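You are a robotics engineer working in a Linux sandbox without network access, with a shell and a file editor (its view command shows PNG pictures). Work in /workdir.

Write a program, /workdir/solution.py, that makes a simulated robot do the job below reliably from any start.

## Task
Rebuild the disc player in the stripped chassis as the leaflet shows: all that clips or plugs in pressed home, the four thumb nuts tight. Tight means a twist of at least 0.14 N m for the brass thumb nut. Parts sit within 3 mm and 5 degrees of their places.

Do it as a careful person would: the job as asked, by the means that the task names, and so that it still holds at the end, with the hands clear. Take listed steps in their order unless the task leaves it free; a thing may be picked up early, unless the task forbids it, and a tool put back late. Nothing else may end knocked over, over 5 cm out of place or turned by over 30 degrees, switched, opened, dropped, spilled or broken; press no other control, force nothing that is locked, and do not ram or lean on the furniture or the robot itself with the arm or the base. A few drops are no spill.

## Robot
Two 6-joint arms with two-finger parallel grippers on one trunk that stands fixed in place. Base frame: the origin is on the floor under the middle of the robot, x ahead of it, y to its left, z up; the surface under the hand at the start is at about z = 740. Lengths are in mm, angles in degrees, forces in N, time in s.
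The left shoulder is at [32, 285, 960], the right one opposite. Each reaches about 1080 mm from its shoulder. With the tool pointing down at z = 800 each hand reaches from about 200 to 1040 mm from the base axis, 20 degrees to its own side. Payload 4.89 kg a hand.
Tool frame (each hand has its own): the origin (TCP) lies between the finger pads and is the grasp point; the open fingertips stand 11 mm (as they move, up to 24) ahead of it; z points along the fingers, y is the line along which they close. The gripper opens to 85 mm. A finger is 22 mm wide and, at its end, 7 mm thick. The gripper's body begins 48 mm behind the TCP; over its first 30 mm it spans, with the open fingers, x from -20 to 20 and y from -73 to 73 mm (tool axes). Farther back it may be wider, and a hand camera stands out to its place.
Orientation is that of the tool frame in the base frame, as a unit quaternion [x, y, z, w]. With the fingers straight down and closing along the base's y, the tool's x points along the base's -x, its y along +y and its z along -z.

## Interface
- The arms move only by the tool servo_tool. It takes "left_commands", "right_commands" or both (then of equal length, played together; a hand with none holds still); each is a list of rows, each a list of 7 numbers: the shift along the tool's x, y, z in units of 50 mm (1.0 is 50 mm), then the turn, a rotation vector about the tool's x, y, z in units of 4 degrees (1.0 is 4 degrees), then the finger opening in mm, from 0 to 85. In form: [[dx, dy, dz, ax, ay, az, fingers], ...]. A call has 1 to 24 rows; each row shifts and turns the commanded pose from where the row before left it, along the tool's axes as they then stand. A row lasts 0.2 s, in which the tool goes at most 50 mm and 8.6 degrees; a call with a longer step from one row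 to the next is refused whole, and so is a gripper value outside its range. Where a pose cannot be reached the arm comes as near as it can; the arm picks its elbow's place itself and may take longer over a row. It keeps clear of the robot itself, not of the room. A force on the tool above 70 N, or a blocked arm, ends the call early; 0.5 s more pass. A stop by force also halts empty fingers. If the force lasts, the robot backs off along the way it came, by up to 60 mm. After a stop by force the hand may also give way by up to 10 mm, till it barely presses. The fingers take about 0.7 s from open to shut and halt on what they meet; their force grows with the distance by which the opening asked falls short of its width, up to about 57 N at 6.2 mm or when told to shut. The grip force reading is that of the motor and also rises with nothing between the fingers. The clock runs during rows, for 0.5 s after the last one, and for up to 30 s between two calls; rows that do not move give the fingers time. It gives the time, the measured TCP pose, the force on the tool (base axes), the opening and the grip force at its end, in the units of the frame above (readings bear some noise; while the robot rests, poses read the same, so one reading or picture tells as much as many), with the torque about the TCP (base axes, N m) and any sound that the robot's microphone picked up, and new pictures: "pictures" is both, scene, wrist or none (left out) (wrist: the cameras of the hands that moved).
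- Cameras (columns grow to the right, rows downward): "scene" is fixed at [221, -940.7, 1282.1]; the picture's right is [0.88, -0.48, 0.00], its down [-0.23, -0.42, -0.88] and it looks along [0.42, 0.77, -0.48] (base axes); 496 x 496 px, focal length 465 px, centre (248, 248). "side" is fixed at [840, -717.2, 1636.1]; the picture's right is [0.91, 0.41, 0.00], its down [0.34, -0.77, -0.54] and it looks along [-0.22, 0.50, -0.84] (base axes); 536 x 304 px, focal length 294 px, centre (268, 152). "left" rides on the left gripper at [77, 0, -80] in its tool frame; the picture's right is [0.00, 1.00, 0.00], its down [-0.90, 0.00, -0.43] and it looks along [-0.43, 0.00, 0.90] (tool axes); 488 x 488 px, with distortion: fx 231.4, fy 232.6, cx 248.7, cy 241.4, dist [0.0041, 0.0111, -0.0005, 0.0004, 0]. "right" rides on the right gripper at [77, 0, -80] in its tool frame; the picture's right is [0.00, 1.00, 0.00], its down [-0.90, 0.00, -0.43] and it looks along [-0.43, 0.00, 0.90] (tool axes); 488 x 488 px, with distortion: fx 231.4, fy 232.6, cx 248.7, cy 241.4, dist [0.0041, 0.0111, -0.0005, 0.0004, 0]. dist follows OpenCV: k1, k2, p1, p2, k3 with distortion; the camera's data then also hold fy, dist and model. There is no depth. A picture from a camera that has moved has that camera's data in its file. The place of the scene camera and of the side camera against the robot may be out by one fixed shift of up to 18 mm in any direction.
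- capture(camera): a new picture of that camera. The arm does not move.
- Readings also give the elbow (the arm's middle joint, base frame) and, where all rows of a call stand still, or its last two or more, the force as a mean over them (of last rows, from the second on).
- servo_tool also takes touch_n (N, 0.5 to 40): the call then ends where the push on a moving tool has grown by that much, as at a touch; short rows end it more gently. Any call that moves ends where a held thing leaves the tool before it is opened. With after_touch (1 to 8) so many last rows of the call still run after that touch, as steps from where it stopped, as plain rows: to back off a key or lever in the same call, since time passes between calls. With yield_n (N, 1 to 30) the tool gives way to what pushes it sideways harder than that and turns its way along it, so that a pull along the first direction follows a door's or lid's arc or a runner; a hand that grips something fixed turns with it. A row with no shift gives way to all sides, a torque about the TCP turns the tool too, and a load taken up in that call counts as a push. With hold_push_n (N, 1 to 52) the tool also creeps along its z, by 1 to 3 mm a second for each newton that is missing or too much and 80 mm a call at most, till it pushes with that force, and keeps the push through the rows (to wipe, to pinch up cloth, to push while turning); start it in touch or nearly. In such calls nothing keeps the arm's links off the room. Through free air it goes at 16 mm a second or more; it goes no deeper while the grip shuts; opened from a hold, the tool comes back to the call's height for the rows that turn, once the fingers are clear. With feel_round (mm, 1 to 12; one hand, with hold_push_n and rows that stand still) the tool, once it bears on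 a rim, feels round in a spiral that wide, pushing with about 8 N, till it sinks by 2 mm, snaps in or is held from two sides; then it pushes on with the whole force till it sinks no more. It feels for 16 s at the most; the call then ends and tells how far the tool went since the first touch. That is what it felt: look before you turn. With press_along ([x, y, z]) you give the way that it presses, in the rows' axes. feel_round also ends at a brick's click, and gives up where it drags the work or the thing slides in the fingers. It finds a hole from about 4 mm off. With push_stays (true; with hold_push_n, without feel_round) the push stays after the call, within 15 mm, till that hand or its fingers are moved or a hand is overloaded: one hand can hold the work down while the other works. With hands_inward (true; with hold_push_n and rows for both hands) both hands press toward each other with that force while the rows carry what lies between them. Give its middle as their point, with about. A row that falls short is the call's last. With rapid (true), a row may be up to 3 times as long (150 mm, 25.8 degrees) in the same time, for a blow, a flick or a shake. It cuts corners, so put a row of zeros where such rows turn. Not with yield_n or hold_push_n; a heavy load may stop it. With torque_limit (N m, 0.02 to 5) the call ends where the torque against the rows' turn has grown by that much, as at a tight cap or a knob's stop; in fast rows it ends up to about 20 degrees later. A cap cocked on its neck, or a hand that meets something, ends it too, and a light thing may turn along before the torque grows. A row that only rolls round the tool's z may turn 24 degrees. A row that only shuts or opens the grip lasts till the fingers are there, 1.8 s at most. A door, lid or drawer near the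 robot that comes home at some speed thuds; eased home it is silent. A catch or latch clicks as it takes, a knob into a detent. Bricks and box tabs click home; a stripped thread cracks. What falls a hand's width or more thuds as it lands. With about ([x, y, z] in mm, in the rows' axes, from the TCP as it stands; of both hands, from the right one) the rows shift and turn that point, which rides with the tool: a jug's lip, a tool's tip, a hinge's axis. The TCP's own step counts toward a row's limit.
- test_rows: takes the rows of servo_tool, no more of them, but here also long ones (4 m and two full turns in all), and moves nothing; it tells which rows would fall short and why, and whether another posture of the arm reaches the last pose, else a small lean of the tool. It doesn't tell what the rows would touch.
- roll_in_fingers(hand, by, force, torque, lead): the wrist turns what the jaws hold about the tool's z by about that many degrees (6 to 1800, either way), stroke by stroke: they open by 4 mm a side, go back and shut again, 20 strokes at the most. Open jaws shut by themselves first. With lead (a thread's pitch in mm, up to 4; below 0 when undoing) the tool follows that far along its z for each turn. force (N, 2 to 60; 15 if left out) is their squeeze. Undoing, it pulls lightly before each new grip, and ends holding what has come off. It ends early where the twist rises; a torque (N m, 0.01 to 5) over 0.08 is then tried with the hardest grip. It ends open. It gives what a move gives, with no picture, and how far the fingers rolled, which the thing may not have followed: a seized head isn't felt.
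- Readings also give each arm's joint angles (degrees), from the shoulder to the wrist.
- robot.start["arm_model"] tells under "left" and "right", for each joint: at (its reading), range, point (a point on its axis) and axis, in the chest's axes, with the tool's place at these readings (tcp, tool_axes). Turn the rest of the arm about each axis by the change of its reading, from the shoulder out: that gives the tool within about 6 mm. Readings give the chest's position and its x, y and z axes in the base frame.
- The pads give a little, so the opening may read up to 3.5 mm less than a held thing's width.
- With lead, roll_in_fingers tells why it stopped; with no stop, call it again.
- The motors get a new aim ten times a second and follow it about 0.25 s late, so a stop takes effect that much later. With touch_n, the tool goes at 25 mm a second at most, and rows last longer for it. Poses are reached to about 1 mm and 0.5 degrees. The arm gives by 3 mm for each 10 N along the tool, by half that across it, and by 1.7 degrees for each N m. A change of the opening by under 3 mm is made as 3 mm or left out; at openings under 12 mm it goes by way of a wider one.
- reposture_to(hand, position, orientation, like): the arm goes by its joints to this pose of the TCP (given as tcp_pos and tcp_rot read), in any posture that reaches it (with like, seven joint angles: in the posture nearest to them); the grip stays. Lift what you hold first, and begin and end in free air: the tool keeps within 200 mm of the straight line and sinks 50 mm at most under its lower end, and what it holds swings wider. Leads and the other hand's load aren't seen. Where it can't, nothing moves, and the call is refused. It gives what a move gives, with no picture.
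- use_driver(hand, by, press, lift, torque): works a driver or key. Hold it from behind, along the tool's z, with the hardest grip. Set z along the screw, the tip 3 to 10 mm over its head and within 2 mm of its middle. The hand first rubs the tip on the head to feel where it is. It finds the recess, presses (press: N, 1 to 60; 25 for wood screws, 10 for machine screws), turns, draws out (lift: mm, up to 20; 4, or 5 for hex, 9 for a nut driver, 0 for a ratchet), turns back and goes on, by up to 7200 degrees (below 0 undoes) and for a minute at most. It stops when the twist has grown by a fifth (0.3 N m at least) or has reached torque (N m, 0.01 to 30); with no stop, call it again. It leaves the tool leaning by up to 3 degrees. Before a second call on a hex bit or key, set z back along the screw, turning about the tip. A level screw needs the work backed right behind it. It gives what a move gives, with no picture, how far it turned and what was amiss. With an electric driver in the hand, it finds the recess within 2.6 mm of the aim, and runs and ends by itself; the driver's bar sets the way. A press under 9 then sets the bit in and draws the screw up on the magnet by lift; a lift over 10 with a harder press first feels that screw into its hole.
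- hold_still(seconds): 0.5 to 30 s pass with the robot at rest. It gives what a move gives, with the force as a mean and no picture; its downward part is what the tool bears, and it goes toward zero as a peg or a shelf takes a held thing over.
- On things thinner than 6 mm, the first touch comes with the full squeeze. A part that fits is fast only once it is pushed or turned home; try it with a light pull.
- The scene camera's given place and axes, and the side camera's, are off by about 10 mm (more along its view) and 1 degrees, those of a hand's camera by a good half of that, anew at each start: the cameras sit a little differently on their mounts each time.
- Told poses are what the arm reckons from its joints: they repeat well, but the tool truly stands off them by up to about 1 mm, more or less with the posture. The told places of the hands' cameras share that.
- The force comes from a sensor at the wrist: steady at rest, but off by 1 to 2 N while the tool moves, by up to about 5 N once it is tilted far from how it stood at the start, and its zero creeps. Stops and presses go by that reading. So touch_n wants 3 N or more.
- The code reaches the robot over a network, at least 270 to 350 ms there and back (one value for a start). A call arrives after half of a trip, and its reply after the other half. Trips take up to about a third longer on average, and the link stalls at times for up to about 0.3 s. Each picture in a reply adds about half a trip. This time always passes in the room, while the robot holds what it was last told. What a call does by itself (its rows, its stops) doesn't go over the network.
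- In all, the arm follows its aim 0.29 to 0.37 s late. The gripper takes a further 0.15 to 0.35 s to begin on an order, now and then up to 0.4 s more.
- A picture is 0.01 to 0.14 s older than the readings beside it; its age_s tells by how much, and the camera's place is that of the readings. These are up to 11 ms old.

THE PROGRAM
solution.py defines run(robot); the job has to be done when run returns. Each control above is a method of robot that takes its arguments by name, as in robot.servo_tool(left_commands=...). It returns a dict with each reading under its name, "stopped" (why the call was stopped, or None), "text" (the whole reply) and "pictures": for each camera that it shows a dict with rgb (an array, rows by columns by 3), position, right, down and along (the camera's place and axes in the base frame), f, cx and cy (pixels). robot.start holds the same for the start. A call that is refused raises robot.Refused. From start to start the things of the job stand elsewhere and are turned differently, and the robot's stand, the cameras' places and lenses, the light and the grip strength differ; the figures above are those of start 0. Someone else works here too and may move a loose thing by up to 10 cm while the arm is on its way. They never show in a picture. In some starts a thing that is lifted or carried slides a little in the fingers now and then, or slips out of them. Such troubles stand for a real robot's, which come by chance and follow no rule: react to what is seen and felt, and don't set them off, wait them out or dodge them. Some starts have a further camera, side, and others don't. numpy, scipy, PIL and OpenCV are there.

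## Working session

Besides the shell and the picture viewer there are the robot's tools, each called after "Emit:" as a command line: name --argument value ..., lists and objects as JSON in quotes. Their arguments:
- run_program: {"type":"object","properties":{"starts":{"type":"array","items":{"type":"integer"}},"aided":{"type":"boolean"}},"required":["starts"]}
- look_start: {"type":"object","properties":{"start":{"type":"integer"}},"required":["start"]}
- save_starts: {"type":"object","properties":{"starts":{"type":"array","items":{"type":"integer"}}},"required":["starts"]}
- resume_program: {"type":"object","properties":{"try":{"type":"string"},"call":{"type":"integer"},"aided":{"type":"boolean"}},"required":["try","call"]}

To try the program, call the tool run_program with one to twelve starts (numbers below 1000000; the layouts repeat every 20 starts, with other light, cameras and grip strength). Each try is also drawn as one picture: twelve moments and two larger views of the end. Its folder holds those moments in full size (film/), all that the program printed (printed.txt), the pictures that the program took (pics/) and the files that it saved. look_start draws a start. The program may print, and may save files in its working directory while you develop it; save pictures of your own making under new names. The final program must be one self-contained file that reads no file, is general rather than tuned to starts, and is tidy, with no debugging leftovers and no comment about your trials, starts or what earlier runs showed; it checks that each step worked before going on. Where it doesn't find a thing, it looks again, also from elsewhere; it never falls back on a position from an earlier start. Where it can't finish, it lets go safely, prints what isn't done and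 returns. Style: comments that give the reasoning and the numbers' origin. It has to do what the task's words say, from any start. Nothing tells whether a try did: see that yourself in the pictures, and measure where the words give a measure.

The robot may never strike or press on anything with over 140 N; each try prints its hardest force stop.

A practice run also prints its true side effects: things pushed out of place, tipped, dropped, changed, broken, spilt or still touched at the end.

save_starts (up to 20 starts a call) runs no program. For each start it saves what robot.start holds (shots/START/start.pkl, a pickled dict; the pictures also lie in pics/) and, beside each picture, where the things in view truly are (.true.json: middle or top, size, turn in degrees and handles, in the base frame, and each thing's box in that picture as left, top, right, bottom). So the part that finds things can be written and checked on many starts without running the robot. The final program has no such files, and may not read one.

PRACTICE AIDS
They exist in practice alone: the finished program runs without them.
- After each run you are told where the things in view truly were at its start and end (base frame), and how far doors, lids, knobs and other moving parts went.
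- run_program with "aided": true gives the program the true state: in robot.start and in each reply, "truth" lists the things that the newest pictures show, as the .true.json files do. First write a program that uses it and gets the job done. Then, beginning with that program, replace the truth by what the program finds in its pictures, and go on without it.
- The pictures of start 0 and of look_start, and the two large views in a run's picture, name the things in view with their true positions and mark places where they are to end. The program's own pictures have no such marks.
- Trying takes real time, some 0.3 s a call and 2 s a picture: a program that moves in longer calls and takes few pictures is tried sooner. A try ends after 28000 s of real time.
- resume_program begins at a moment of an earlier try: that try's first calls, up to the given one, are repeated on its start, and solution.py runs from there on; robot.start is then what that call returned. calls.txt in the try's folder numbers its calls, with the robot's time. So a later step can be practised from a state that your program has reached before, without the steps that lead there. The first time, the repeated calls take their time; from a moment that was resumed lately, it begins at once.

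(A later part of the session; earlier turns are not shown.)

```bash
cd /workdir && cat src/d_search.py src/e_arm.py
```

```text
# ---------------------------------------------------------------------------------------------
# Searching: where on the bench do several pictures agree with a part's outline and colours?
# ---------------------------------------------------------------------------------------------

# Each material's usual tone (see View.tones) and its spread, measured under many lights.
TONES = {
    "mat": ((0, 0.01, 0), (0.25, 0.08, 0.04)), "wood": ((0, 0.81, 0.06), (0.3, 0.16, 0.05)),
    "green": ((-0.5, 0.28, 0.33), (0.35, 0.2, 0.17)), "brown": ((-0.35, 1.1, 0), (0.35, 0.4, 0.07)),
    "yellow": ((0, 1.17, 0.29), (0.4, 0.35, 0.12)), "brass": ((-0.35, 1.45, 0.28), (0.45, 0.45, 0.15)),
    "blue": ((-0.45, -0.5, -0.03), (0.35, 0.22, 0.06)), "black": ((-0.75, 0.25, -0.05), (0.35, 0.14, 0.06)),
    "glass": ((-1.1, 0.25, 0.05), (0.45, 0.4, 0.15)), "metal": ((0.05, 0.4, -0.01), (0.4, 0.25, 0.06)),
    "steel": ((0.15, 0.25, 0), (0.35, 0.12, 0.05)), "white": ((0.35, 0.4, 0), (0.25, 0.17, 0.05)),
    "red": ((-0.8, 1.1, -0.36), (0.45, 0.4, 0.15)), "hole": ((-1.2, 0.3, 0), (0.6, 0.7, 0.15)),
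}


def tone_match(tones, material):
    """From -1, where a tone is that of the bare mat or bench, to 1 for the material's."""
    def likelihood(name):
        mean, width = np.float32(TONES[name])
        return (1 + (((tones - mean) / width) ** 2).sum(-1) / 4) ** -3.5 / width.prod()

    own = likelihood(material)
    return 2 * own / (own + likelihood("mat") + likelihood("wood") + 1.5) - 1


def surface(solid, eye, count, margin=0):
    """Rays from an eye into the solid's box: the points they hit and the material there, and
    the points in the box that the other rays were aimed at."""
    aims = solid.centre + (solid.size + 2 * margin) * np.random.default_rng(0).uniform(-0.5, 0.5, (count, 3))
    depth, piece, _ = solid.cast(eye, unit(aims - eye))
    hit = np.isfinite(depth)
    return eye + unit(aims - eye)[hit] * depth[hit, None], solid.material[piece[hit]], aims[~hit]


def likeness(solid, place, views, things):
    """How well the pictures show the solid's colours at this pose and not round it, -1 to 1.
    Small patches count for more than their share: it is they that tell a part's ends apart."""
    found, around = {}, []
    for view in views:
        local, hiders = inverse(view.camera) @ place, view.hiders(things)
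        points, material, beside = surface(solid, inverse(local)[:3, 3], 700, 5)
        seen, beside = apply(local, points), apply(local, beside)
        shown = view.shows(seen, hiders)
        for name in set(material[shown]) & set(TONES):
            found.setdefault(name, []).extend(tone_match(view.tones(seen[shown & (material == name)]), name))
        beside = beside[view.shows(1e3 * beside, [each for each in hiders if each[0] is not GROUND])]  # on bare ground
        if len(beside) and found:
            around.extend(tone_match(view.tones(beside), max(found, key=lambda name: len(found[name]))))
    if not found:
        return 0.0
    own = np.average([np.mean(each) for each in found.values()], weights=[len(each) ** 0.5 for each in found.values()])
    # Glare can spoil any colour, so it must not outvote the many edges of a large part.
    return max(own - (np.mean(np.maximum(around, 0)) if around else 0), -10 / solid.extent)


class Relief:
    """Edges and colours at each cell of a grid over the bench, level by level, as the mean of
    all views that see the cell. What really lies at a level agrees between views; the rest
    smears out. area holds the grid's corners in the frame, whose z is the mat's top."""

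    LEVEL, SIDES, RIM = 4, 12, 40  # mm between levels; directions of edges; spare cells all round

    def __init__(self, views, frame, area, things, cell=2):
        self.frame, self.corner, self.cell, self.cache = frame, np.array(area[0], float), cell, {}
        self.size = tuple(((np.array(area[1]) - area[0]) // cell).astype(int).tolist())
        self.cells = np.dstack(np.meshgrid(*map(np.arange, self.size))) * cell + self.corner
        self.maps = [self.flatten(view, things) for view in views]

    def flatten(self, view, things):
        """A view laid out on the mat's plane: edge direction (doubled, so that its sign drops
        out), tones, and whether the pixel is of use. Also the camera's place over that plane."""
        camera = inverse(self.frame) @ view.camera
        x, y = (start + self.cell * np.arange(-self.RIM, count + self.RIM, 0.5)
                for start, count in zip(self.corner, self.size))
        seen = apply(inverse(camera), np.dstack([*np.meshgrid(x, y), np.zeros((len(y), len(x)))]))
        pixels = view.project(seen)
        usable = sample(view.bare(things), pixels / view.COARSE) * view.inside(pixels, 2) * (seen[..., 2] > 30)
        tones = view.tones(seen)
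        gx, gy = (cv2.Sobel(tones, cv2.CV_32F, k, 1 - k) / 8 for k in (1, 0))
        edge = np.dstack([(gx * gx - gy * gy).sum(2), 2 * (gx * gy).sum(2)])
        strength = np.sqrt(np.linalg.norm(edge, axis=2, keepdims=True)) + 1e-6
        edge = cv2.GaussianBlur(edge / (strength * (strength + 0.06)), (0, 0), 1.0)
        layers = np.dstack([edge, tones, np.ones_like(usable)]) * usable[..., None]
        return np.ascontiguousarray(layers[::2, ::2], np.float32), camera[:3, 3]

    def layer(self, level, what):
        """The evidence, in hundredths, for a material or an edge's direction (a number) at a level."""
        if level not in self.cache:
            stack = []
            for layers, eye in self.maps:
                # A higher plane's picture is the mat's, shrunk toward the point under the camera.
                scale, foot = eye[2] / max(eye[2] - level * self.LEVEL, 1), (eye[:2] - self.corner) / self.cell
                stack.append(cv2.warpAffine(layers, np.c_[scale * np.eye(2), foot * (1 - scale) + self.RIM],
                                            self.size, flags=cv2.INTER_LINEAR | cv2.WARP_INVERSE_MAP))
            stack = np.array(stack)
            total, whole = stack.sum(0), stack[..., 5:] > 0.99
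            tones, count = np.sort(np.where(whole, stack[..., 2:5], 9), axis=0), whole.sum(0)[None]
            median = (np.take_along_axis(tones, np.maximum(count - 1, 0) // 2, 0)  # leaves glare out
                      + np.take_along_axis(tones, count // 2, 0))[0] / 2
            self.cache[level] = total[..., :2] / (total[..., 5:] + 0.5), median, count[0, ..., 0] > 0
        if (level, what) not in self.cache:
            edge, tones, seen = self.cache[level]
            if what in TONES:
                found = tone_match(tones, what) * seen
            else:
                phase = 2 * np.pi * what / self.SIDES
                found = edge @ np.float32([-np.cos(phase), -np.sin(phase)])
            self.cache[level, what] = np.rint(100 * found).astype(np.int16)
        return self.cache[level, what]

    def heights(self, things):
        """For each cell, the height of the topmost of these things; -inf where none lies."""
        spots = apply(self.frame, np.insert(self.cells, 2, 0, axis=2)).reshape(-1, 3)
        eye = apply(self.frame, (0, 0, 1e6))
        return 1e6 - first_hit(things, eye, unit(spots - eye)).reshape(self.cells.shape[:2])

    def matches(self, solid, rest, period, stances, count):
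        """The best poses of a solid that rests so, as (score, pose); it looks the same again
        after turning by period degrees. Each stance is a lean, the height of the solid's lowest
        point, and a mask of the cells where it may lie like that."""
        rest = rest @ pose(-solid.centre)
        points, tangents, patches, materials = template(solid, rest)
        spots, hull = np.vstack([points, patches]), apply(rest, solid.creases(3)[0])
        steps = int(np.radians(period) * np.linalg.norm(spots[:, :2], axis=1).max() / self.cell / 1.3)
        (width, height), found = self.size, []
        for lean, base, mask in stances:
            left, top, columns, rows = cv2.boundingRect(mask.astype(np.uint8))
            for yaw in np.linspace(0, period, max(steps, 1), endpoint=False) if rows else ():
                turned = lean @ turn(Z, yaw)
                turned[2, 3] = base - (hull @ turned[2, :3]).min()
                cells = np.rint(apply(turned, spots) / (self.cell, self.cell, self.LEVEL)) + (left, top, 0)
                sides = np.rint(np.arctan2(tangents @ turned[1, :3], tangents @ turned[0, :3]) / np.pi * self.SIDES)
                score = np.where(mask[top:top + rows, left:left + columns], 0, -15000).astype(np.int16)
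                for (i, j, level), what in zip(cells.astype(int).tolist(), (sides % self.SIDES).tolist() + materials):
                    if -columns < i < width and -rows < j < height:
                        source = self.layer(level, what)[max(j, 0):j + rows, max(i, 0):i + columns]
                        score[max(-j, 0):, max(-i, 0):][:source.shape[0], :source.shape[1]] += source
                for _ in range(count):
                    _, best, _, (i, j) = cv2.minMaxLoc(score)
                    found.append((best / 100 / len(points),
                                  self.frame @ shift(*self.cells[top + j, left + i], 0) @ turned @ rest))
                    cv2.circle(score, (i, j), int(12 / self.cell), -15000, -1)
        return found


def template(solid, rest):
    """What shows from straight above: edge points with their tangents, and patches of colour."""
    random, eye = np.random.default_rng(0), apply(inverse(rest), (0.1, 0.2, 2000))
    points, tangents = solid.outline(eye, 1.5)
    few = np.resize(random.permutation(len(points)), 100)
    patches, material, _ = surface(solid, eye, 1500)
    groups = [np.flatnonzero(material == name) for name in TONES]
    shares = np.sqrt([len(group) for group in groups])
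    some = np.concatenate([group[:round(22 * share / shares.sum())] for group, share in zip(groups, shares)])
    return (apply(rest, points[few]), tangents[few] @ rest[:3, :3].T,
            apply(rest, patches[some]), material[some].tolist())


def best_views(views, solid, place, things, count):
    """The views that show most of the solid, and largest."""
    spots = apply(place, solid.centre + solid.size * np.random.default_rng(0).uniform(-0.4, 0.4, (24, 3)))
    ranked = []
    for view in views:
        seen = apply(inverse(view.camera), spots)
        ranked.append(view.shows(seen, view.hiders(things)).mean() / np.linalg.norm(seen.mean(0)))
    return [views[k] for k in np.argsort(ranked)[::-1][:count] if ranked[k] > 0.3 * max(ranked)]


def upright_at(solid, place):
    """A frame at the solid's middle with the base's axes, as seen from the solid's own."""
    return inverse(place) @ pose(apply(place, solid.centre))


def examine(kind, place, views, things):
    """Fits a rough pose to the views. Returns how much it then looks like the part, and the pose.
    What reaches into the chassis or another part is a piece of that, however like it looks."""
    solid = kind.solid
    views, lean = best_views(views, solid, place, things, 5), min(10, 400 / solid.extent)
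    for _ in range(2):
        freedom = leeway(upright_at(solid, place), (2, 2, 2), (lean, lean, lean / 2))
        place, worth = fit(solid, place, views, freedom, things, reach=9)
    overlap = -min(clearance((solid, place), each, -2.5) for each in things if each[0] not in (HOLDERS, LEAFLET))
    return worth + 0.3 * likeness(solid, place, views, things) - 0.08 * (overlap - 2.5), place


def jostle(kind, score, place, views, things):
    """Tries to better a doubtful find by fitting it from poses all round it."""
    solid = kind.solid
    for start in kind.tumbled(place) if kind.spin is Z else ():
        score, place = max((score, place), examine(kind, start, views, things), key=first)
    for step in np.random.default_rng(0).normal(size=(12, 6)) if kind.spin is not Z else ():
        freedom = leeway(upright_at(solid, place), (4, 4, 3), [min(14, 400 / solid.extent)] * 3)
        score, place = max((score, place), examine(kind, place @ twist(freedom @ step), views, things), key=first)
    return score, place


def by_its_buttons(place, views, things):
    """The front panel's outline is the same end for end, and tells little of a shift along it.
    Its pale buttons settle both; where they do not show, they are on the side not seen."""
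    spots = np.array([[(-5.02, y, z + dz) for y, z in BUTTONS] for dz in (0, -9, 9)])

    def pallor(place):
        found = []
        for view in views:
            local = inverse(view.camera) @ place
            seen = apply(local, spots)
            if unit(seen[0, 1]) @ local[:3, 0] > 0.3:
                middle, below, above = view.tones(seen)[..., 0]
                paler = np.clip(middle - np.maximum(below, above), 0, 0.6)
                found.extend(paler[view.shows(seen[0], view.hiders(things))] - 0.15)
        return sum(found)

    tries = [max((each @ shift(0, y, 0) for y in sorted(range(-40, 41), key=abs)), key=pallor)
             for each in (place, place @ HALF_TURN)]
    best = max(tries, key=pallor)
    return best if pallor(best) > 0.4 else max((place, place @ HALF_TURN), key=pallor)


def by_its_hole(place, views):
    """A nut's wheel fits the pictures either way round. Its dark hole tells where the boss is,
    since the hole's mouth stands 3.5 mm off the wheel on that side."""
    disc = [apply(turn(Z, degrees), radius * X) for radius in (0.8, 1.8) for degrees in range(0, 360, 45)]

    def brightness(place):
        total = 0
        for view in views:
            local = inverse(view.camera) @ place
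            mouth = NUT.size[2] * (local[:3, 3] @ local[:3, 2] < 0)
            total += view.tones(apply(local, disc + mouth * Z))[:, 0].sum()
        return total

    wheel = pose(NUT.middle[0])
    return min((place, place @ wheel @ turn(X, 180) @ inverse(wheel)), key=brightness)


def on_the_bench(kind, relief, heights):
    """The stances of a part outside the chassis. Across the mat's edge it leans down to the bench."""
    stances = [(LEVEL, base, np.isinf(heights)) for base in kind.bases]
    for (axis, end), degrees in itertools.product(np.ndindex(2, 2), kind.leans):
        outward = (2 * end - 1) * (relief.cells[..., axis] - MAT[end, axis])
        stances.append((turn(np.cross(Z, np.eye(3)[axis]), (2 * end - 1) * degrees), -MAT_THICKNESS,
                        np.isinf(heights) & (outward > -4) & (outward < min(kind.solid.extent, 30) + 2)))
    return stances


def in_the_chassis(kind, relief, heights):
    """The stances of a part that has dropped into the chassis."""
    return [(LEVEL, deck, np.abs(heights - deck) < 4) for deck in DECKS]


def candidates(kind, rests, relief, stances, count):
    """Rough poses of a kind of part: a list for each of count spots, the likeliest first."""
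    solid, found = kind.solid, []
    for rotation, period in rests:
        found += relief.matches(solid, rotation, period, stances, min(count, 7))
    found.sort(key=lambda each: -each[0])
    spots, middles = [], np.zeros((0, 3))
    for score, place in found[:1500]:
        gaps = np.linalg.norm(middles - apply(place, solid.centre), axis=1)
        if not len(gaps) or gaps.min() > max(12, 0.6 * solid.extent):
            if len(spots) < count and score > 0.1:
                spots.append([(score, place)])
                middles = np.vstack([middles, apply(place, solid.centre)])
        else:
            spot = spots[gaps.argmin()]
            if len(spot) < 4 and score > 0.75 * spot[0][0] and all(kind.apart(place, other)[1] > 22 for _, other in spot):
                spot.append((score, place))
    return [[place for _, place in spot] for spot in spots]


def search(kind, count, spots, views, things):
    """Those of the spots at which the views show a part of this kind that is not one of the things,
    as (score, pose). Parts score 0.3 to 0.85 and what merely resembles them 0.3 at most."""
    found, doubtful, known = [], [], [place for solid, place in things if solid is kind.solid]

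    def note(score, place):
        if score > 0.27 and all(kind.apart(place, other)[0] > 10 for other in known):
            found.append((score, by_its_buttons(place, views, things) if kind.solid is PANEL else place))
            known.append(place)

    for k, spot in enumerate(spots):
        if k > count and len(found) >= count:
            break
        score, place = max((examine(kind, place, views, things) for place in spot), key=first)
        if score < 0.36:
            doubtful.append((score, place))
        elif kind.spin is Z and (score < 0.42 or angle(place[:3, 2], Z) > 10):
            note(*jostle(kind, score, place, views, things))
        else:
            note(score, place)
    for score, place in sorted(doubtful, key=first, reverse=True)[:count + 2]:
        if score > 0.12 and sum(score > 0.36 for score, _ in found) < count:
            note(*jostle(kind, score, place, views, things))
    return found


def find_chassis(views):
    """The chassis's rough pose, its open side toward the robot. Its mat lies on the bench."""
    relief = Relief(views, shift(0, 0, BENCH + MAT_THICKNESS), ((320, -440), (1000, 440)), [], cell=4)
    anywhere = [(LEVEL, CHASSIS.low[:, 2].min(), np.ones(relief.cells.shape[:2], bool))]
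    tries = [relief.matches(CHASSIS, turn(Z, yaw), 0, anywhere, 1)[0] for yaw in np.arange(-12, 13, 1.5)]
    place = max(tries, key=first)[1]
    for reach in (10, 6):
        place, worth = fit(CHASSIS, place, views, leeway(LEVEL, (4, 4, 0.3), (0.01, 0.01, 1)), reach=reach)
    return place, worth
# ---------------------------------------------------------------------------------------------
# One arm: its kinematics, its moves and its camera
# ---------------------------------------------------------------------------------------------

DOWN = pose(rotation=np.diag([-1.0, 1.0, -1.0]))  # fingers down, camera toward the robot


class Trouble(Exception):
    """A step did not work out; it may be tried again."""


class Lost(Trouble):
    """The part is not where it was thought to be."""


class Stuck(Exception):
    """A step did not work out, and trying it again would not help."""


class Eye:
    """A hand camera: told is its pose on the tool as reported, mount the correction to that,
    cast the mat's hue in its pictures."""

    def __init__(self, told):
        self.told, self.mount, self.cast = told, np.eye(4), np.array([-0.2, 0.03])

    @property
    def on_tool(self):
        return self.told @ self.mount


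class Arm:
    # Read off robot.start["arm_model"]: link lengths, and how far the upper arm, the forearm
    # and the wrist stand toward the robot's middle from the first joint's axis.
    UPPER, FORE, WRIST, TOOL = 425, 392, 100, 242
    INSETS = 138, 7, 134

    def __init__(self, robot, side):
        self.robot, self.side = robot, side
        self.sign = 1 if side == "left" else -1
        model = robot.start["arm_model"][side]
        self.root = np.add(robot.start["chest position"], model["point"][0])
        self.limits = np.delete(np.array(model["range"]), 2, axis=0) + (4, -4)  # the third is fixed
        self.snaps, self.bent = 0, False
        self.read(robot.start)
        self.aim, self.jaw = self.tool, min(self.opening, 85)
        self.eye = Eye(inverse(self.tool) @ told_place(robot.start["pictures"][side]))

    def read(self, reply):
        self.reply = reply
        self.tool = pose(reply[self.side + "_tcp_pos"],
                         Rotation.from_quat(reply[self.side + "_tcp_rot"]).as_matrix())
        self.opening = reply[self.side + "_opening"]
        self.force = np.array(reply[self.side + "_contact_force"])
        self.listen(reply)

    def listen(self, reply):
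        self.snaps += any(line.startswith("heard") and "snap" in line for line in reply["text"].splitlines())

    def joints(self, tool):
        """The six joint angles for a tool pose, elbow up and wrist behind; None if out of reach."""
        wrist = tool[:3, 3] - self.TOOL * tool[:3, 2] - self.root
        radius = np.hypot(*wrist[:2])
        if radius < self.INSETS[2] + 30:
            return None
        heading = np.arctan2(wrist[1], wrist[0]) + self.sign * np.arcsin(self.INSETS[2] / radius)
        ahead = np.array([np.cos(heading), np.sin(heading), 0])
        left = np.cross(Z, ahead)
        link = unit(np.cross(tool[:3, 2], left))
        x, z = (wrist - self.WRIST * link) @ np.array([ahead, Z]).T
        cosine = (x * x + z * z - self.UPPER ** 2 - self.FORE ** 2) / (2 * self.UPPER * self.FORE)
        if abs(cosine) > 0.985:  # a straight elbow cannot follow small moves
            return None
        elbow = np.arccos(cosine)
        shoulder = np.arctan2(x, z) - np.arctan2(self.FORE * np.sin(elbow), self.UPPER + self.FORE * cosine)
        found = np.degrees([-self.sign * heading, shoulder, elbow,
                            shoulder + elbow + np.arctan2(link[2], link @ ahead),
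                            np.arccos(-self.sign * tool[:3, 2] @ left),
                            -self.sign * np.arctan2(link @ tool[:3, 1], -link @ tool[:3, 0])])
        within = (found > self.limits[:, 0]) & (found < self.limits[:, 1])
        return found if within.all() and 25 < found[4] < 155 else None  # the wrist locks at 0 and 180

    def chain(self, joints):
        """The tool pose at these joint angles, and balls (x, y, z, radius) that cover the arm."""
        frame = pose(self.root) @ turn(Z, -self.sign * joints[0])
        upper = frame @ turn(Y, joints[1])
        fore = upper @ shift(0, 0, self.UPPER) @ turn(Y, joints[2])
        link = fore @ shift(0, -self.sign * self.INSETS[2], self.FORE) @ turn(Y, -joints[3])
        wrist = link @ shift(self.WRIST, 0, 0) @ turn(X, self.sign * (joints[4] - 90))
        tool = wrist @ shift(0, 0, -self.TOOL) @ turn(Z, self.sign * joints[5]) @ DOWN
        a, b, c = -self.sign * np.array(self.INSETS)
        spans = [(upper, (0, a, 150), (0, a, self.UPPER), 62), (fore, (0, b, 0), (0, b, self.FORE), 48),
                 (fore, (0, self.sign * 10, 0), (0, a, 0), 62),
                 (fore, (0, self.sign * 14, self.FORE - 70), (0, self.sign * 14, self.FORE), 50),
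                 (fore, (0, 0, self.FORE), (0, c, self.FORE), 46),
                 (link, (-20, 0, 0), (self.WRIST, 0, 0), 46), (wrist, (0, 0, 20), (0, 0, -60), 46)]
        return tool, np.vstack([np.c_[apply(place, np.linspace(start, end, 8)), np.full(8, radius)]
                                for place, start, end, radius in spans])

    def rows(self, poses, jaw, stride):
        """servo_tool's rows through these poses: at most stride mm and 8.3 degrees each."""
        rows, last = [], self.aim
        for goal in poses:
            step = step_of(inverse(last) @ goal)
            count = max(1, int(np.ceil(max(np.linalg.norm(step[:3]) / stride, np.linalg.norm(step[3:]) / 8.3))))
            start = last
            for k in range(1, count + 1):
                here = start @ twist(step * k / count)
                rows.append(([*(step_of(inverse(last) @ here) / (50, 50, 50, 4, 4, 4)), jaw], here))
                last = here
        return rows

    def move(self, poses, jaw=None, stride=48, rest=0, look=False, **options):
        """Moves through the poses and rests for some rows. Tells whether it got to the end."""
        self.jaw = self.jaw if jaw is None else float(np.clip(jaw, 0, 85))
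        rows = self.rows(list(poses) + [poses[-1] if poses else self.aim] * rest, self.jaw, stride)
        while rows:
            now, rows = rows[:24], rows[24:]
            self.read(self.robot.servo_tool(**{self.side + "_commands": [row for row, _ in now]},
                                            pictures="wrist" if look and not rows else "none", **options))
            self.aim = now[-1][1]
            if self.reply["stopped"] or re.search("out of reach|leant on", self.reply["text"]):
                self.aim = self.tool
                if "left the tool" in (self.reply["stopped"] or ""):
                    raise Lost("it slipped out of the fingers")
                return False
        distance, degrees = apart(self.aim, self.tool)
        pushing, free = "hold_push_n" in options, np.linalg.norm(self.force) < 6
        if pushing or (free and (self.bent or distance > 3 or degrees > 1.5)):
            self.aim = self.tool  # the robot has shifted its own aim
        self.bent = pushing or (self.bent and not free)
        return True

    def settle(self, goal, within, yaw=None):
        """Nudges the tool toward a pose, and if a tolerance is given, its yaw as well. The joints
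        move in steps worth about 1 mm, so a small nudge does nothing or too much, and it may take a few."""
        for _ in range(4):
            miss = goal[:3, 3] - self.tool[:3, 3]
            degrees = step_of(goal @ inverse(self.tool))[5] if yaw else 0
            if (np.abs(miss) < within).all() and abs(degrees) <= (yaw or 0):
                break
            self.move([pose(self.aim[:3, 3] + 0.6 * miss, (turn(Z, 0.6 * degrees) @ self.aim)[:3, :3])])

    def lower(self, distance, force=5, **options):
        """Goes straight down, at 10 mm a second, till it touches. Tells whether it did."""
        return not self.move([moved(self.aim, -distance * Z)], stride=2, touch_n=force, **options)

    def push(self, force, **options):
        """Presses straight down, however the tool leans. Under load the arm bends sideways, by
        1 mm for each 7 N, so it first gives way to what is left of that from the last push."""
        aside = self.force * (1, 1, 0) / 7 * (self.bent and "feel_round" not in options)
        self.move([moved(self.aim, aside)], rest=3, hold_push_n=force, press_along=list(-self.aim[2, :3]), **options)

    def roll(self, degrees, torque, lead):
        """Screws on what the fingers hold, and leaves them open. Tells whether the twist rose to
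        the torque, and how far they rolled."""
        self.read(self.robot.roll_in_fingers(hand=self.side, by=degrees, torque=torque, lead=lead))
        self.aim, self.jaw = self.tool, self.opening
        text = self.reply["text"]
        return "rose to the torque" in text, abs(float(re.search(r"rolled: (\S+)", text)[1]))

    def view(self):
        """The picture that came with the last move, or a new one."""
        reply = self.reply
        if self.side not in (reply.get("pictures") or {}):
            reply = self.robot.capture(camera=self.side)
            self.listen(reply)
        return View(reply["pictures"][self.side], self.eye, self.opening)
```

```bash
cd /workdir && cat src/f_workplace.py src/g_looking.py
```

```text
# ---------------------------------------------------------------------------------------------
# The workplace as the program knows it, and ways through it
# ---------------------------------------------------------------------------------------------

CRUISE = 80  # height of the lowest point on long ways: the finished player is 65 mm high


@dataclass(eq=False)
class Part:
    kind: Kind
    place: object = None  # its pose; None while it has not been found
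    home: bool = False


def gap(tool, opening, things, limit, load=None):
    """The room left round the hand and its load (solid, pose in the tool), up to limit."""
    moving = [(hand(round(opening)), tool)] + ([(load[0], tool @ load[1])] if load else [])
    for one, other in itertools.product(moving, things):
        limit = clearance(one, other, limit)
        if limit < -2:
            break
    return limit


class Workplace:
    def __init__(self):
        # The frame is where the chassis stood at first; the chassis itself is loose and may shift.
        self.frame = self.chassis = shift(650, 0, BENCH + MAT_THICKNESS)  # until it has been seen
        self.leaflet = LEAFLET_PLACE
        self.parts = [Part(KINDS[step.name]) for step in STEPS]

    def fixtures(self):
        return ([(solid, self.frame) for solid in (GROUND, HOLDERS, FURNITURE)]
                + [(CHASSIS, self.chassis), (LEAFLET, self.frame @ self.leaflet)])

    def move_chassis(self, place):
        for part in self.parts:
            if part.home:
                part.place = place @ inverse(self.chassis) @ part.place
        self.chassis = place

    def things(self, but=()):
        return self.fixtures() + [(part.kind.solid, part.place) for part in self.parts
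                                  if part.place is not None and part not in but]

    def free_spot(self, side, but, rank=0):
        """The point on one half of the mat that has the most room round it; with a rank, the
        next best ones that lie elsewhere."""
        spots = apply(self.frame, [(x, side * y, 12) for x in range(-70, 161, 15) for y in range(240, 391, 15)])
        room = np.min([solid.distance(apply(inverse(place), spots)) for solid, place in self.things(but)[1:]], axis=0)
        merit = np.minimum(room, 90) - np.abs(spots[:, 0] - 650) / 20
        for _ in range(rank):
            merit[np.linalg.norm(spots - spots[merit.argmax()], axis=1) < 70] = -np.inf
        return spots[merit.argmax()] - 12 * Z

    def reaches(self, arm, tool):
        """Whether the arm gets to this pose with its links clear of the furniture."""
        joints = arm.joints(tool)
        if joints is None:
            return False
        balls = arm.chain(joints)[1]
        return not any((solid.distance(apply(inverse(place), balls[:, :3])) < balls[:, 3] + 8).any()
                       for solid, place in self.fixtures())

    def free(self, arm, tool, opening, things, room, load=None):
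        """Whether the arm gets to this pose with so much room round the hand and its load."""
        return self.reaches(arm, tool) and gap(tool, opening, things, room, load) >= room

    def aloft(self, arm, tool, load, height):
        """The pose lifted till all of hand and load is this far over the mat."""
        moving = [(hand(40), tool)] + ([(load[0], tool @ load[1])] if load else [])
        lowest = min(solid.bottom(place) for solid, place in moving)
        lifted = moved(tool, Z * max(0, self.frame[2, 3] + height - lowest))
        inward = unit((arm.root - tool[:3, 3]) * (1, 1, 0))
        for back in (0, 30, 60):  # far out, the arm has to draw in to get up
            if arm.joints(moved(lifted, inward * back)) is not None:
                return moved(lifted, inward * back)
        return lifted

    def route(self, arm, start, goal, *conditions):
        """Poses that lead from start to goal in free air, or None. Near the shelf the arm may
        have to go round by the middle of its half of the mat."""
        way = self.leg(arm, start, goal, *conditions)
        if way is None:
            hub = self.frame @ shift(40, arm.sign * 220, 190) @ DOWN
            there = self.leg(arm, start, hub, *conditions)
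            on = there and self.leg(arm, hub, goal, *conditions)
            way = on and there + on
        return way

    def leg(self, arm, start, goal, opening, things, load=None):
        """Up, over and down. The middle part runs evenly in the joints, which keeps it inside
        their ranges."""
        near = apart(start, goal)[0] < 130
        for height, room in [(0, 12)] * int(near) + [(CRUISE, 2), (CRUISE + 70, 2)]:
            up, over = (self.aloft(arm, end, load, height) for end in (start, goal))
            ends = arm.joints(up), arm.joints(over)
            if ends[0] is None or ends[1] is None:
                continue
            count = int(max(apart(up, over)[0] / 42, np.abs(ends[1] - ends[0]).max() / 7.5)) + 1
            middle = [arm.chain(joints)[0] for joints in np.linspace(*ends, count + 1)[1:-1]]
            halves = [a @ twist(step_of(inverse(a) @ b) * share) for a, b in ((start, up), (over, goal))
                      for share in (0.3, 0.6, 1.0) if apart(a, b)[0] > 1]
            if all(self.free(arm, each, opening, things, room, load) for each in halves + middle):
                # The arm lags its aim by about 0.3 s; a second row at a corner keeps it square.
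                return ([up, up] * int(apart(start, up)[0] > 1) + middle
                        + [over, over] * int(apart(over, goal)[0] > 1) + [goal])
        return None
# ---------------------------------------------------------------------------------------------
# Looking round: the chassis, the cameras' seats and the loose parts
# ---------------------------------------------------------------------------------------------

# Where loose parts are looked for, in the player's frame: left of the chassis, right, behind.
AREAS = {1: ((-340, 130), (300, 530)), -1: ((-340, -530), (300, -130)), 0: ((90, -280), (240, 320))}


class Looking:
    def __init__(self, robot):
        self.robot, self.room = robot, Workplace()
        self.arms = {arm.sign: arm for arm in (Arm(robot, "left"), Arm(robot, "right"))}
        self.active = None

    def travel(self, arm, goal, jaw=None, load=None, but=(), look=False):
        """Takes an arm to a pose through free air. Only one arm at a time is over the bench."""
        if self.active not in (None, arm):
            self.park(self.active)
        self.active = arm
        opening = arm.opening if jaw is None else jaw
        way = self.room.route(arm, arm.aim, goal, min(opening, 85), self.room.things(but), load)
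        if way is None:
            raise Trouble("no free way for the arm")
        if load:  # it comes down by feel, since things may have been moved
            arrived = arm.move(way[:-1], stride=30) and arm.move([goal], stride=5, rest=1, look=look, touch_n=12)
        else:
            arrived = arm.move(way, jaw, rest=1, look=look)
        if not arrived:
            raise Trouble("the arm was stopped on its way")

    def park(self, arm):
        self.active = None
        self.travel(arm, shift(400, arm.sign * 330, 1000) @ DOWN)
        self.active = None

    def look_from(self, arm, camera, yaw=0, tilt=12, jaw=85):
        """A view with the camera at or near this point of the player's frame, or None.

        The camera looks 25 degrees toward the fingers, so a tool tilted by 12 degrees sees what
        lies under it best; where that is too far out, the tool leans the other way."""
        frame, things = self.room.frame, self.room.things()
        options = itertools.product((0, -12, -24, -36), (0, -30, -60, -90, 30), (0, -30, -60, -90))
        for lean, dx, dy in sorted(options, key=lambda each: np.hypot(*each[1:]) - 2 * each[0]):
            tool = frame @ turn(Z, yaw) @ turn(Y, tilt + lean) @ DOWN
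            spot = apply(frame, np.add(camera, (dx, arm.sign * dy, 0)))
            tool = moved(tool, spot - (tool @ arm.eye.on_tool)[:3, 3])
            if self.room.free(arm, tool, jaw, things, 8) and self.room.route(arm, arm.aim, tool, 85, things):
                self.travel(arm, tool, jaw, look=True)
                return arm.view()
        return None

    def get_bearings(self, arm):
        """Finds the chassis and corrects the arm's camera by it. Returns the views taken."""
        views = [View(self.robot.start["pictures"][arm.side], arm.eye, self.robot.start[arm.side + "_opening"])]
        for x, y in ((590, 60), (500, 0), (680, 0), (590, 200)):
            self.travel(arm, shift(x, arm.sign * y, 1040) @ DOWN, 85, look=True)
            views.append(arm.view())
            find_fingers(arm.eye, views[-2:])
            frame, worth = find_chassis(views[-1:])
            if worth > 0.24:  # a chassis scores over 0.3
                break
        else:
            raise Trouble("the chassis was not found")
        self.room.frame = self.room.chassis = frame
        for camera, yaw, tilt, jaw in (((-90, 20), 0, 0, 60), ((-20, 160), -75, 0, 25),
                                       ((0, -30), 75, 0, 85), ((-140, 120), 0, -12, 85)):
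            views.append(self.look_from(arm, (camera[0], arm.sign * camera[1], 200), arm.sign * yaw, tilt, jaw))
        views = [view for view in views[1:] if view]
        self.room.frame = self.room.chassis = calibrate(arm.eye, views, frame)[0]
        find_cast(arm.eye, views, self.room.frame)
        return views

    def overview(self, arm, place):
        """Two views of a place from in front and above."""
        x, y, _ = (inverse(self.room.frame) @ place)[:3, 3]
        return list(filter(None, (self.look_from(arm, (x - 110, y + dy, 200), tilt=0) for dy in (-110, 110))))

    def see_chassis(self, arm):
        """Finds the chassis anew from above, in case it has been shifted."""
        room = self.room
        x, y, _ = (inverse(room.frame) @ room.chassis)[:3, 3]
        views = list(filter(None, (self.look_from(arm, (x - 60, y + dy, 260)) for dy in (-60, 60))))
        parts = [(part.kind.solid, inverse(room.chassis) @ part.place) for part in room.parts if part.home]
        for place in (room.chassis, find_chassis(views)[0]) if views else ():
            for reach in (14, 6):
                place, worth = fit(CHASSIS, place, views, leeway(LEVEL, (4, 4, 0.3), (0.01, 0.01, 1)),
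                                   [(solid, place @ each) for solid, each in parts], reach)
            if worth > 0.3:
                return room.move_chassis(place)

    def sweep(self, arm, height=220, offset=0):
        """Views that show each spot on an arm's side of the bench from two places or more."""
        stations = [(-240, 270), (-100, 270), (40, 270), (110, 120 + 40 * arm.sign), (180, 270),
                    (180, 400), (40, 400), (-100, 400), (-240, 400)]
        views = [self.look_from(arm, (x + offset, arm.sign * (y - offset), height)) for x, y in stations]
        return [view for view in views if view]

    def find(self, parts, views, area, fallen=False, hints=()):
        """Looks for these parts in an area of the player's frame and near the hinted poses, and
        notes those that show. For the bench the chassis is blanked out of the pictures; if they
        may have fallen, its inside is searched as well."""
        if not views:
            return
        room, hiders = self.room, [(LEAFLET, self.room.frame @ self.room.leaflet)]
        ways = [(Relief(views, room.frame, area, hiders + [(CHASSIS, room.chassis)]), on_the_bench)]
        if fallen:
            ways.append((Relief(views, room.frame, area, hiders), in_the_chassis))
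        for kind in KINDS.values():
            wanted = [part for part in parts if part.kind is kind and part.place is None]
            things, lists = [each for each in room.things() if each[0] not in (GROUND, FURNITURE)], []
            for relief, lying in ways if wanted else ():
                stances = lying(kind, relief, relief.heights([each for each in things if each[0] is not HOLDERS]))
                rests = [*kind.rests, *kind.falls * fallen]
                lists.append(candidates(kind, rests, relief, stances, len(wanted) + 8))
            spots = filter(None, itertools.chain([hints] * bool(wanted), *itertools.zip_longest(*lists)))
            found = search(kind, len(wanted), spots, views, things)
            for part, (_, place) in zip(wanted, sorted(found, key=first, reverse=True)):
                part.place = place

    def look_round(self, parts, spot, hints=()):
        """Looks for these parts within 130 mm of a point: a thing is moved by 100 mm at most."""
        x, y, _ = apply(inverse(self.room.frame), spot)
        arm = self.arms[1 if y > 0 else -1]
        views = [self.look_from(arm, (x + dx, y + dy, 200)) for dx, dy in ((-70, -35), (-70, 35), (50, 60), (50, -60))]
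        self.find(parts, list(filter(None, views)), ((x - 130, y - 130), (x + 130, y + 130)), True, hints)

    def look_again(self, parts, height):
        """Looks for these parts all over the bench, from other places than the survey's."""
        for side, arm in self.arms.items():
            if any(part.place is None for part in parts):
                self.find(parts, self.sweep(arm, height, 35), AREAS[side], True)
        for x, y in ((130, 130), (130, -90), (0, 90), (0, -90), (-190, 0)):
            if any(part.place is None for part in parts):
                self.look_round(parts, apply(self.room.frame, (x, y, 0)))

    def survey(self):
        self.park(self.arms[-1])
        over, swept = [], {}
        for side, arm in self.arms.items():
            over += self.get_bearings(arm)
            swept[side] = self.sweep(arm)
        room = self.room
        swept[0] = over + [view for side in self.arms for view in swept[side]
                           if apply(inverse(room.frame), view.camera[:3, 3]) @ (1, -side / 2, 0) > -130]
        worth, leaflet = find_leaflet(swept[0], room.frame)
        if worth > 0.4:
            room.leaflet = inverse(room.frame) @ leaflet
        for side in (0, 1, -1):
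            self.find([part for part in room.parts if part.kind.side == side], swept[side], AREAS[side])
        for side in (1, -1):
            if any(part.place is None for part in room.parts):
                self.find(room.parts, swept[side], AREAS[side])
```

```bash
cd /workdir && cat src/h_handling.py
```

```text
# ---------------------------------------------------------------------------------------------
# Taking parts up and putting them down
# ---------------------------------------------------------------------------------------------

STEEPEST = -np.cos(np.radians(62))  # the tool leans no farther from straight down
ACROSS = 240  # farther over the robot's middle, an arm would meet the other one


@dataclass(eq=False)
class Goal:
    place: np.ndarray
    cost: float
    kind: str  # "seat", "holder", "mat" or "drag"


@dataclass(eq=False)
class Plan:
    cost: float
    part: Part
    arm: Arm
    grip: Grip
    start: np.ndarray  # the part's pose, as the twin or spin that the grip is meant for
    opening: float  # of the fingers as they come down
    goal: Goal
    hold: object = None  # the part's pose in the tool, while it is held


def cheapest(plans):
    return min(filter(None, plans), key=lambda plan: plan.cost, default=None)


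def back(tool, distance):
    return tool @ shift(0, 0, -distance)


class Handling(Looking):
    def strain(self, arm, tool):
        """A cost for the arm's posture: a turned wrist, a stretched elbow, a reach across."""
        joints = arm.joints(tool)
        if joints is None or arm.joints(back(tool, 45)) is None or arm.sign * tool[1, 3] < -ACROSS:
            return np.inf
        across_middle = -arm.sign * apply(inverse(self.room.frame), tool[:3, 3])[1]
        return ((joints[5] / 130) ** 2 + (max(0, 45 - joints[2]) / 25) ** 2
                + max(0, across_middle - 60) / 60 + (angle(tool[:3, 2], -Z) / 50) ** 2)

    def clears_ground(self, tool, opening):
        """The fingertips may brush the ground, but must miss the mat's edge."""
        return gap(moved(tool, 1.7 * Z), opening, [(GROUND, self.room.frame)], 1) >= 1

    def room_to_open(self, arm, tool, width, things, slacks):
        """The best opening for fingers that come to or leave this pose, and a cost for how
        tight it is there; each slack is a gap between a pad and the part."""
        best = np.inf, None
        if (not all(self.room.reaches(arm, back(tool, distance)) for distance in (30, 0))
                or gap(tool, width, things[1:], 0) < -1):
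            return best
        for slack in slacks:
            opening = min(width + 2 * slack, 85)
            least = 4 if self.clears_ground(tool, opening) else 0
            for distance in (0, 12, 30):
                least = gap(back(tool, distance), opening, things[1:], least) if least > 0 else least
            if least > 0:
                best = min(best, (2 / (least + 0.5) + 2 / slack - 0.7, opening))
            if least >= 4:
                break
        return best

    def plan(self, part, goals, shunned=(), shallower=0):
        """The cheapest way to take a part up and let it go at one of the goals, or None.
        Tool poses like the shunned ones have failed before, and cost more."""
        kind, things, best = part.kind, self.room.things(but=[part]), None
        starts, ways = kind.spun(part.place, 7.5 if shallower else 15, self.room.frame[:3, 0]), []
        for grip in (replace(grip, tool=back(grip.tool, shallower)) for grip in kind.grips if grip.spare >= shallower):
            wanted = [goal for goal in goals if (grip.seats or goal.kind != "seat")
                      and (goal.place @ grip.tool)[2, 2] < STEEPEST]
            upright = [start for start in starts if wanted and (start @ grip.tool)[2, 2] < STEEPEST
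                       and all(self.clears_ground(start @ grip.tool, grip.width + more) for more in (0, 3))]
            for arm in self.arms.values():
                takes = [(self.strain(arm, start @ grip.tool) + grip.cost, start) for start in upright]
                takes = [(cost + sum(2 * (apart(start @ grip.tool, each)[1] < 20) for each in shunned), start)
                         for cost, start in takes if cost < np.inf]
                ends = sorted(((goal.cost + self.strain(arm, goal.place @ grip.tool), goal)
                               for goal in wanted if takes), key=first)
                ways += [(cost + ends[0][0], cost, arm, grip, start, ends) for cost, start in takes]
        leaving = {}
        for bound, cost, arm, grip, start, ends in sorted(ways, key=first):
            if bound >= (best.cost if best else np.inf):
                break
            tight, opening = self.room_to_open(arm, start @ grip.tool, grip.width, things, (6, 4, 2.5, 1.5))
            for end, goal in ends:
                if cost + tight + end >= (best.cost if best else np.inf):
                    break
                if (arm, grip, goal) not in leaving:
                    tool = moved(goal.place @ grip.tool, grip.short * Z)
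                    leaving[arm, grip, goal] = self.room_to_open(arm, tool, grip.width, things, (2,))[0]
                total = cost + tight + end + leaving[arm, grip, goal]
                if total < (best.cost if best else np.inf):
                    best = Plan(total, part, arm, grip, start, opening, goal)
        return best

    def resting_places(self, part, rank=0):
        """Goals for a part that cannot go from where it lies to its seat: upright, which for
        the tuner is in its holder, or failing that any way up on a free piece of the mat."""
        kind, goals = part.kind, []
        if kind.solid is TUNER:
            goals += [Goal(self.room.frame @ TUNER_HOLDER @ each, 0, "holder") for each in (LEVEL, HALF_TURN)]
        for side, (k, (rest, _)) in itertools.product(self.arms, enumerate(kind.rests)):
            if k or kind.solid not in (TUNER, DISPLAY):  # these two cannot stand by themselves
                lying = rest @ pose(-kind.solid.centre)
                lying = moved(lying, -Z * kind.solid.bottom(lying))
                spot = pose(self.room.free_spot(side, [part], rank))
                goals += [Goal(spot @ turn(Z, yaw) @ each, 6 if k else 0, "mat") for yaw in range(0, 360, 30)
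                          for each in (kind.spun(lying, 90) if k else [lying])]
        return goals

    def plan_drag(self, part):
        """For a part that no grip suits: a plan to drag it under the tips of the shut fingers to
        where it can be gripped, or at least has more room. None if there is none."""
        solid, lying, things = part.kind.solid, part.place, self.room.things(but=[part])
        middle, top = apply(lying, solid.centre), apply(lying, solid.creases(1)[0])[:, 2].max()
        lengthwise = lying[:3, solid.size.argmax()] * solid.size.max()
        tools = [shift(*(middle + share * lengthwise)[:2], top + fingertip(0)) @ turn(Z, yaw) @ DOWN @ shift(aside, 0, 0)
                 for aside in (0, -7, 7) for share in (0, -0.25, 0.25) for yaw in range(0, 360, 15)]
        tools = [(arm, tool) for tool in tools for arm in self.arms.values()
                 if self.strain(arm, tool) < 4 and self.room.free(arm, tool, 0, things, 1.5)]

        def room(way, things, limit):  # lifted a little, or the ground under it would count
            return min(clearance((solid, moved(lying, way + 2 * Z)), thing, limit) for thing in things)

        goals, plans, far_fetched = self.resting_places(part), [], 100
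        for length, heading in itertools.product((30, 70, 120), range(0, 360, 30)):
            if not heading and any(plan.cost < far_fetched for plan in plans):
                break
            ways = [each * turn(Z, heading)[:3, 0] for each in np.linspace(6, length, length // 10)]
            if min(room(way, things, 0) for way in ways) < room(0, things, 0) - 0.3:
                continue
            arm, tool = next(((arm, tool) for arm, tool in tools
                              if all(self.room.free(arm, moved(tool, way), 0, things, 1) for way in ways)), (None, None))
            goal = Goal(moved(lying, ways[-1]), 0, "drag")
            part.place = goal.place
            onward = arm and self.plan(part, goals)
            part.place = lying
            gain = room(ways[-1], things[1:], 40) - room(0, things[1:], 40)
            if onward or (arm and gain > 3):
                grip = Grip(inverse(lying) @ tool, 0, 0, False, 0, 0)
                plans.append(Plan(onward.cost if onward else 2 * far_fetched - gain, part, arm, grip, lying, 0, goal))
        return cheapest(plans)

    def drag(self, plan):
        """Presses with 4 N: the rubber tips then grip a part better than the bench does."""
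        arm, way = plan.arm, (plan.goal.place - plan.start)[:3, 3] * (1, 1, 0)
        self.travel(arm, moved(plan.start @ plan.grip.tool, 12 * Z), 0)
        arm.lower(15, 3)
        arm.move([moved(arm.aim, way)], stride=2, hold_push_n=4)
        arm.move([moved(arm.aim, 25 * Z)], stride=5)
        plan.part.place = None
        self.look_round([plan.part], plan.start[:3, 3] + way / 2)

    def close_views(self, arm, tool):
        """Two views of a grip's place, taken with the hand turned as for the grip: the arm's own
        errors are then the same in the pictures as in the grip."""
        things, views = self.room.things(), []
        for offsets in ([(-60, 0, -55), (0, 55, -50), (0, -55, -50), (-30, 0, -70), (0, 0, -80)],
                        [(0, 0, -30), (0, 0, -40)]):
            for spot, jaw in ((tool @ shift(*offset), jaw) for jaw in (85, 45) for offset in offsets):
                if self.room.free(arm, spot, jaw, things, 5) and self.room.route(arm, arm.aim, spot, jaw, things):
                    self.travel(arm, spot, jaw, look=True)
                    views.append(arm.view())
                    break
        if not views:
            raise Trouble("there is no place to look from")
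        return views

    def close_look(self, plan):
        """Measures the part's pose from near by. Tells whether the plan still suits it."""
        part, kind = plan.part, plan.part.kind
        others, lean = self.room.things(but=[part])[1:], min(4, 150 / kind.solid.extent)
        views, guesses, tries = [], kind.mistakes(part.place), []
        if kind.solid is PANEL:  # from over its middle, neither its face nor its ends show
            views = self.overview(plan.arm, part.place)
            guesses = [by_its_buttons(part.place, views, others)]
        views += self.close_views(plan.arm, plan.start @ plan.grip.tool)
        for k, place in enumerate(guesses):
            for reach in (12, 5):
                freedom = leeway(upright_at(kind.solid, place), (1.5, 1.5, 1), [lean] * 3)
                place, worth = fit(kind.solid, place, views, freedom, others, reach)
            tries.append((worth + 0.3 * likeness(kind.solid, place, views, others) - 0.04 * bool(k), worth, place))
        score, worth, place = max(tries, key=first)
        if score < 0.3:
            raise Lost("it is not where it was")
        if kind.solid is NUT:
            place = by_its_hole(place, views)
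        # Two views give a small part's height and lean less well than the surface under it does.
        # Laid flat, a fit loses up to 0.07 of its worth; over 0.12 if the part really leans.
        flat = kind.settled(place, self.room.frame[2, 3])
        if flat is not None:
            freedom = leeway(upright_at(kind.solid, flat), (1, 1, 0.15), (0.05, 0.05, lean))
            flat, flat_worth = fit(kind.solid, flat, views, freedom, others, 6)
            place = flat if flat_worth > worth - 0.09 else place
        distance, degrees = kind.apart(place, part.place)
        part.place = place
        plan.start = kind.nearest(part.place, plan.start)
        return distance < 4 and degrees < 10

    def take(self, plan):
        """Comes down on the part, shuts the fingers and lifts it."""
        arm, grip = plan.arm, plan.grip
        tool = plan.start @ grip.tool
        arm.move([back(tool, 25)], plan.opening, rest=2)
        if not arm.move([tool], stride=5, touch_n=6) and apart(arm.tool, tool)[0] > 2.5:
            raise Lost("the fingers met something")
        arm.settle(tool, (1.2, 1.2, 0.7))
        hold = inverse(arm.tool) @ plan.start
        arm.move([], 0, rest=3)
        # The pads give by up to 3.5 mm, and a damper by 3 mm more.
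        if not max(grip.width - 6.5, 1.5) < arm.opening < grip.width + 1.5:
            arm.move([], plan.opening, rest=1)
            raise Lost("the fingers did not close on it")
        if not arm.move([moved(arm.aim, 20 * Z)], stride=5, touch_n=25):
            arm.lower(20)
            arm.move([], plan.opening, rest=1)
            raise Lost("it does not come free")
        plan.hold = shift(0, -(hold @ grip.tool)[1, 3], 0) @ hold  # the pads draw it to their middle

    def see_held(self, plan, view):
        """Corrects the held part's pose in the tool by a picture. It may sit as it was gripped,
        have sagged and turned between the pads, have slid any way between them or, if held by
        a boss, have rolled. One view tells little, so a wider guess has to fit clearly better."""
        solid, place, tries = plan.part.kind.solid, view.tool @ plan.hold, []
        pinch = inverse(plan.hold) @ shift(0, 0, fingertip(plan.arm.opening) - 5)
        sag = leeway(pinch, (0.15, 0.15, 0.15), (0.1, 3, 0.5))
        sag[:3, 2] = 3 * place[2, :3]
        guesses = [(leeway(pinch, (0.15, 0.15, 0.15), (0.1, 0.3, 0.5)), 6, 0), (sag, 24, 0.05),
                   (leeway(pinch, (2, 0.2, 3), (0.2, 5, 0.7)), 28, 0.11)]
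        if solid in (BRIDGE, DRIVE, DECODER):
            guesses.append((leeway(pinch, (1, 0.2, 2), (0.5, 1, 3)), 28, 0.08))
        for freedom, reach, doubt in guesses:
            found, worth = fit(solid, place, [view], freedom, (), reach)
            if not doubt or worth > min(0.33, 2 * tries[0][0] + 0.1):  # a squeezed damper fits no guess well
                tries.append((worth - doubt, found))
        plan.hold = inverse(view.tool) @ max(tries, key=first)[1]

    def bring_over(self, plan, place, height):
        """Carries the part to a height over a pose. Returns a view from there."""
        self.travel(plan.arm, moved(place, height * Z) @ inverse(plan.hold),
                    load=(plan.part.kind.solid, plan.hold), but=[plan.part], look=True)
        view = plan.arm.view()
        self.see_held(plan, view)
        return view

    def put_down(self, plan, place, short):
        """Sets the part down at a pose; the fingers may meet the ground short of it."""
        arm = plan.arm
        self.bring_over(plan, place, short + 30)
        arm.move([moved(place, (short + 12) * Z) @ inverse(plan.hold)], stride=5, touch_n=6)
        arm.lower(18, 4)
        plan.part.place = place
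        self.let_go(plan)

    def let_go(self, plan):
        plan.arm.move([], plan.grip.width + 4.5, rest=2)
        plan.hold = None
        plan.arm.move([back(plan.arm.aim, 30)], stride=10, look=True)
```

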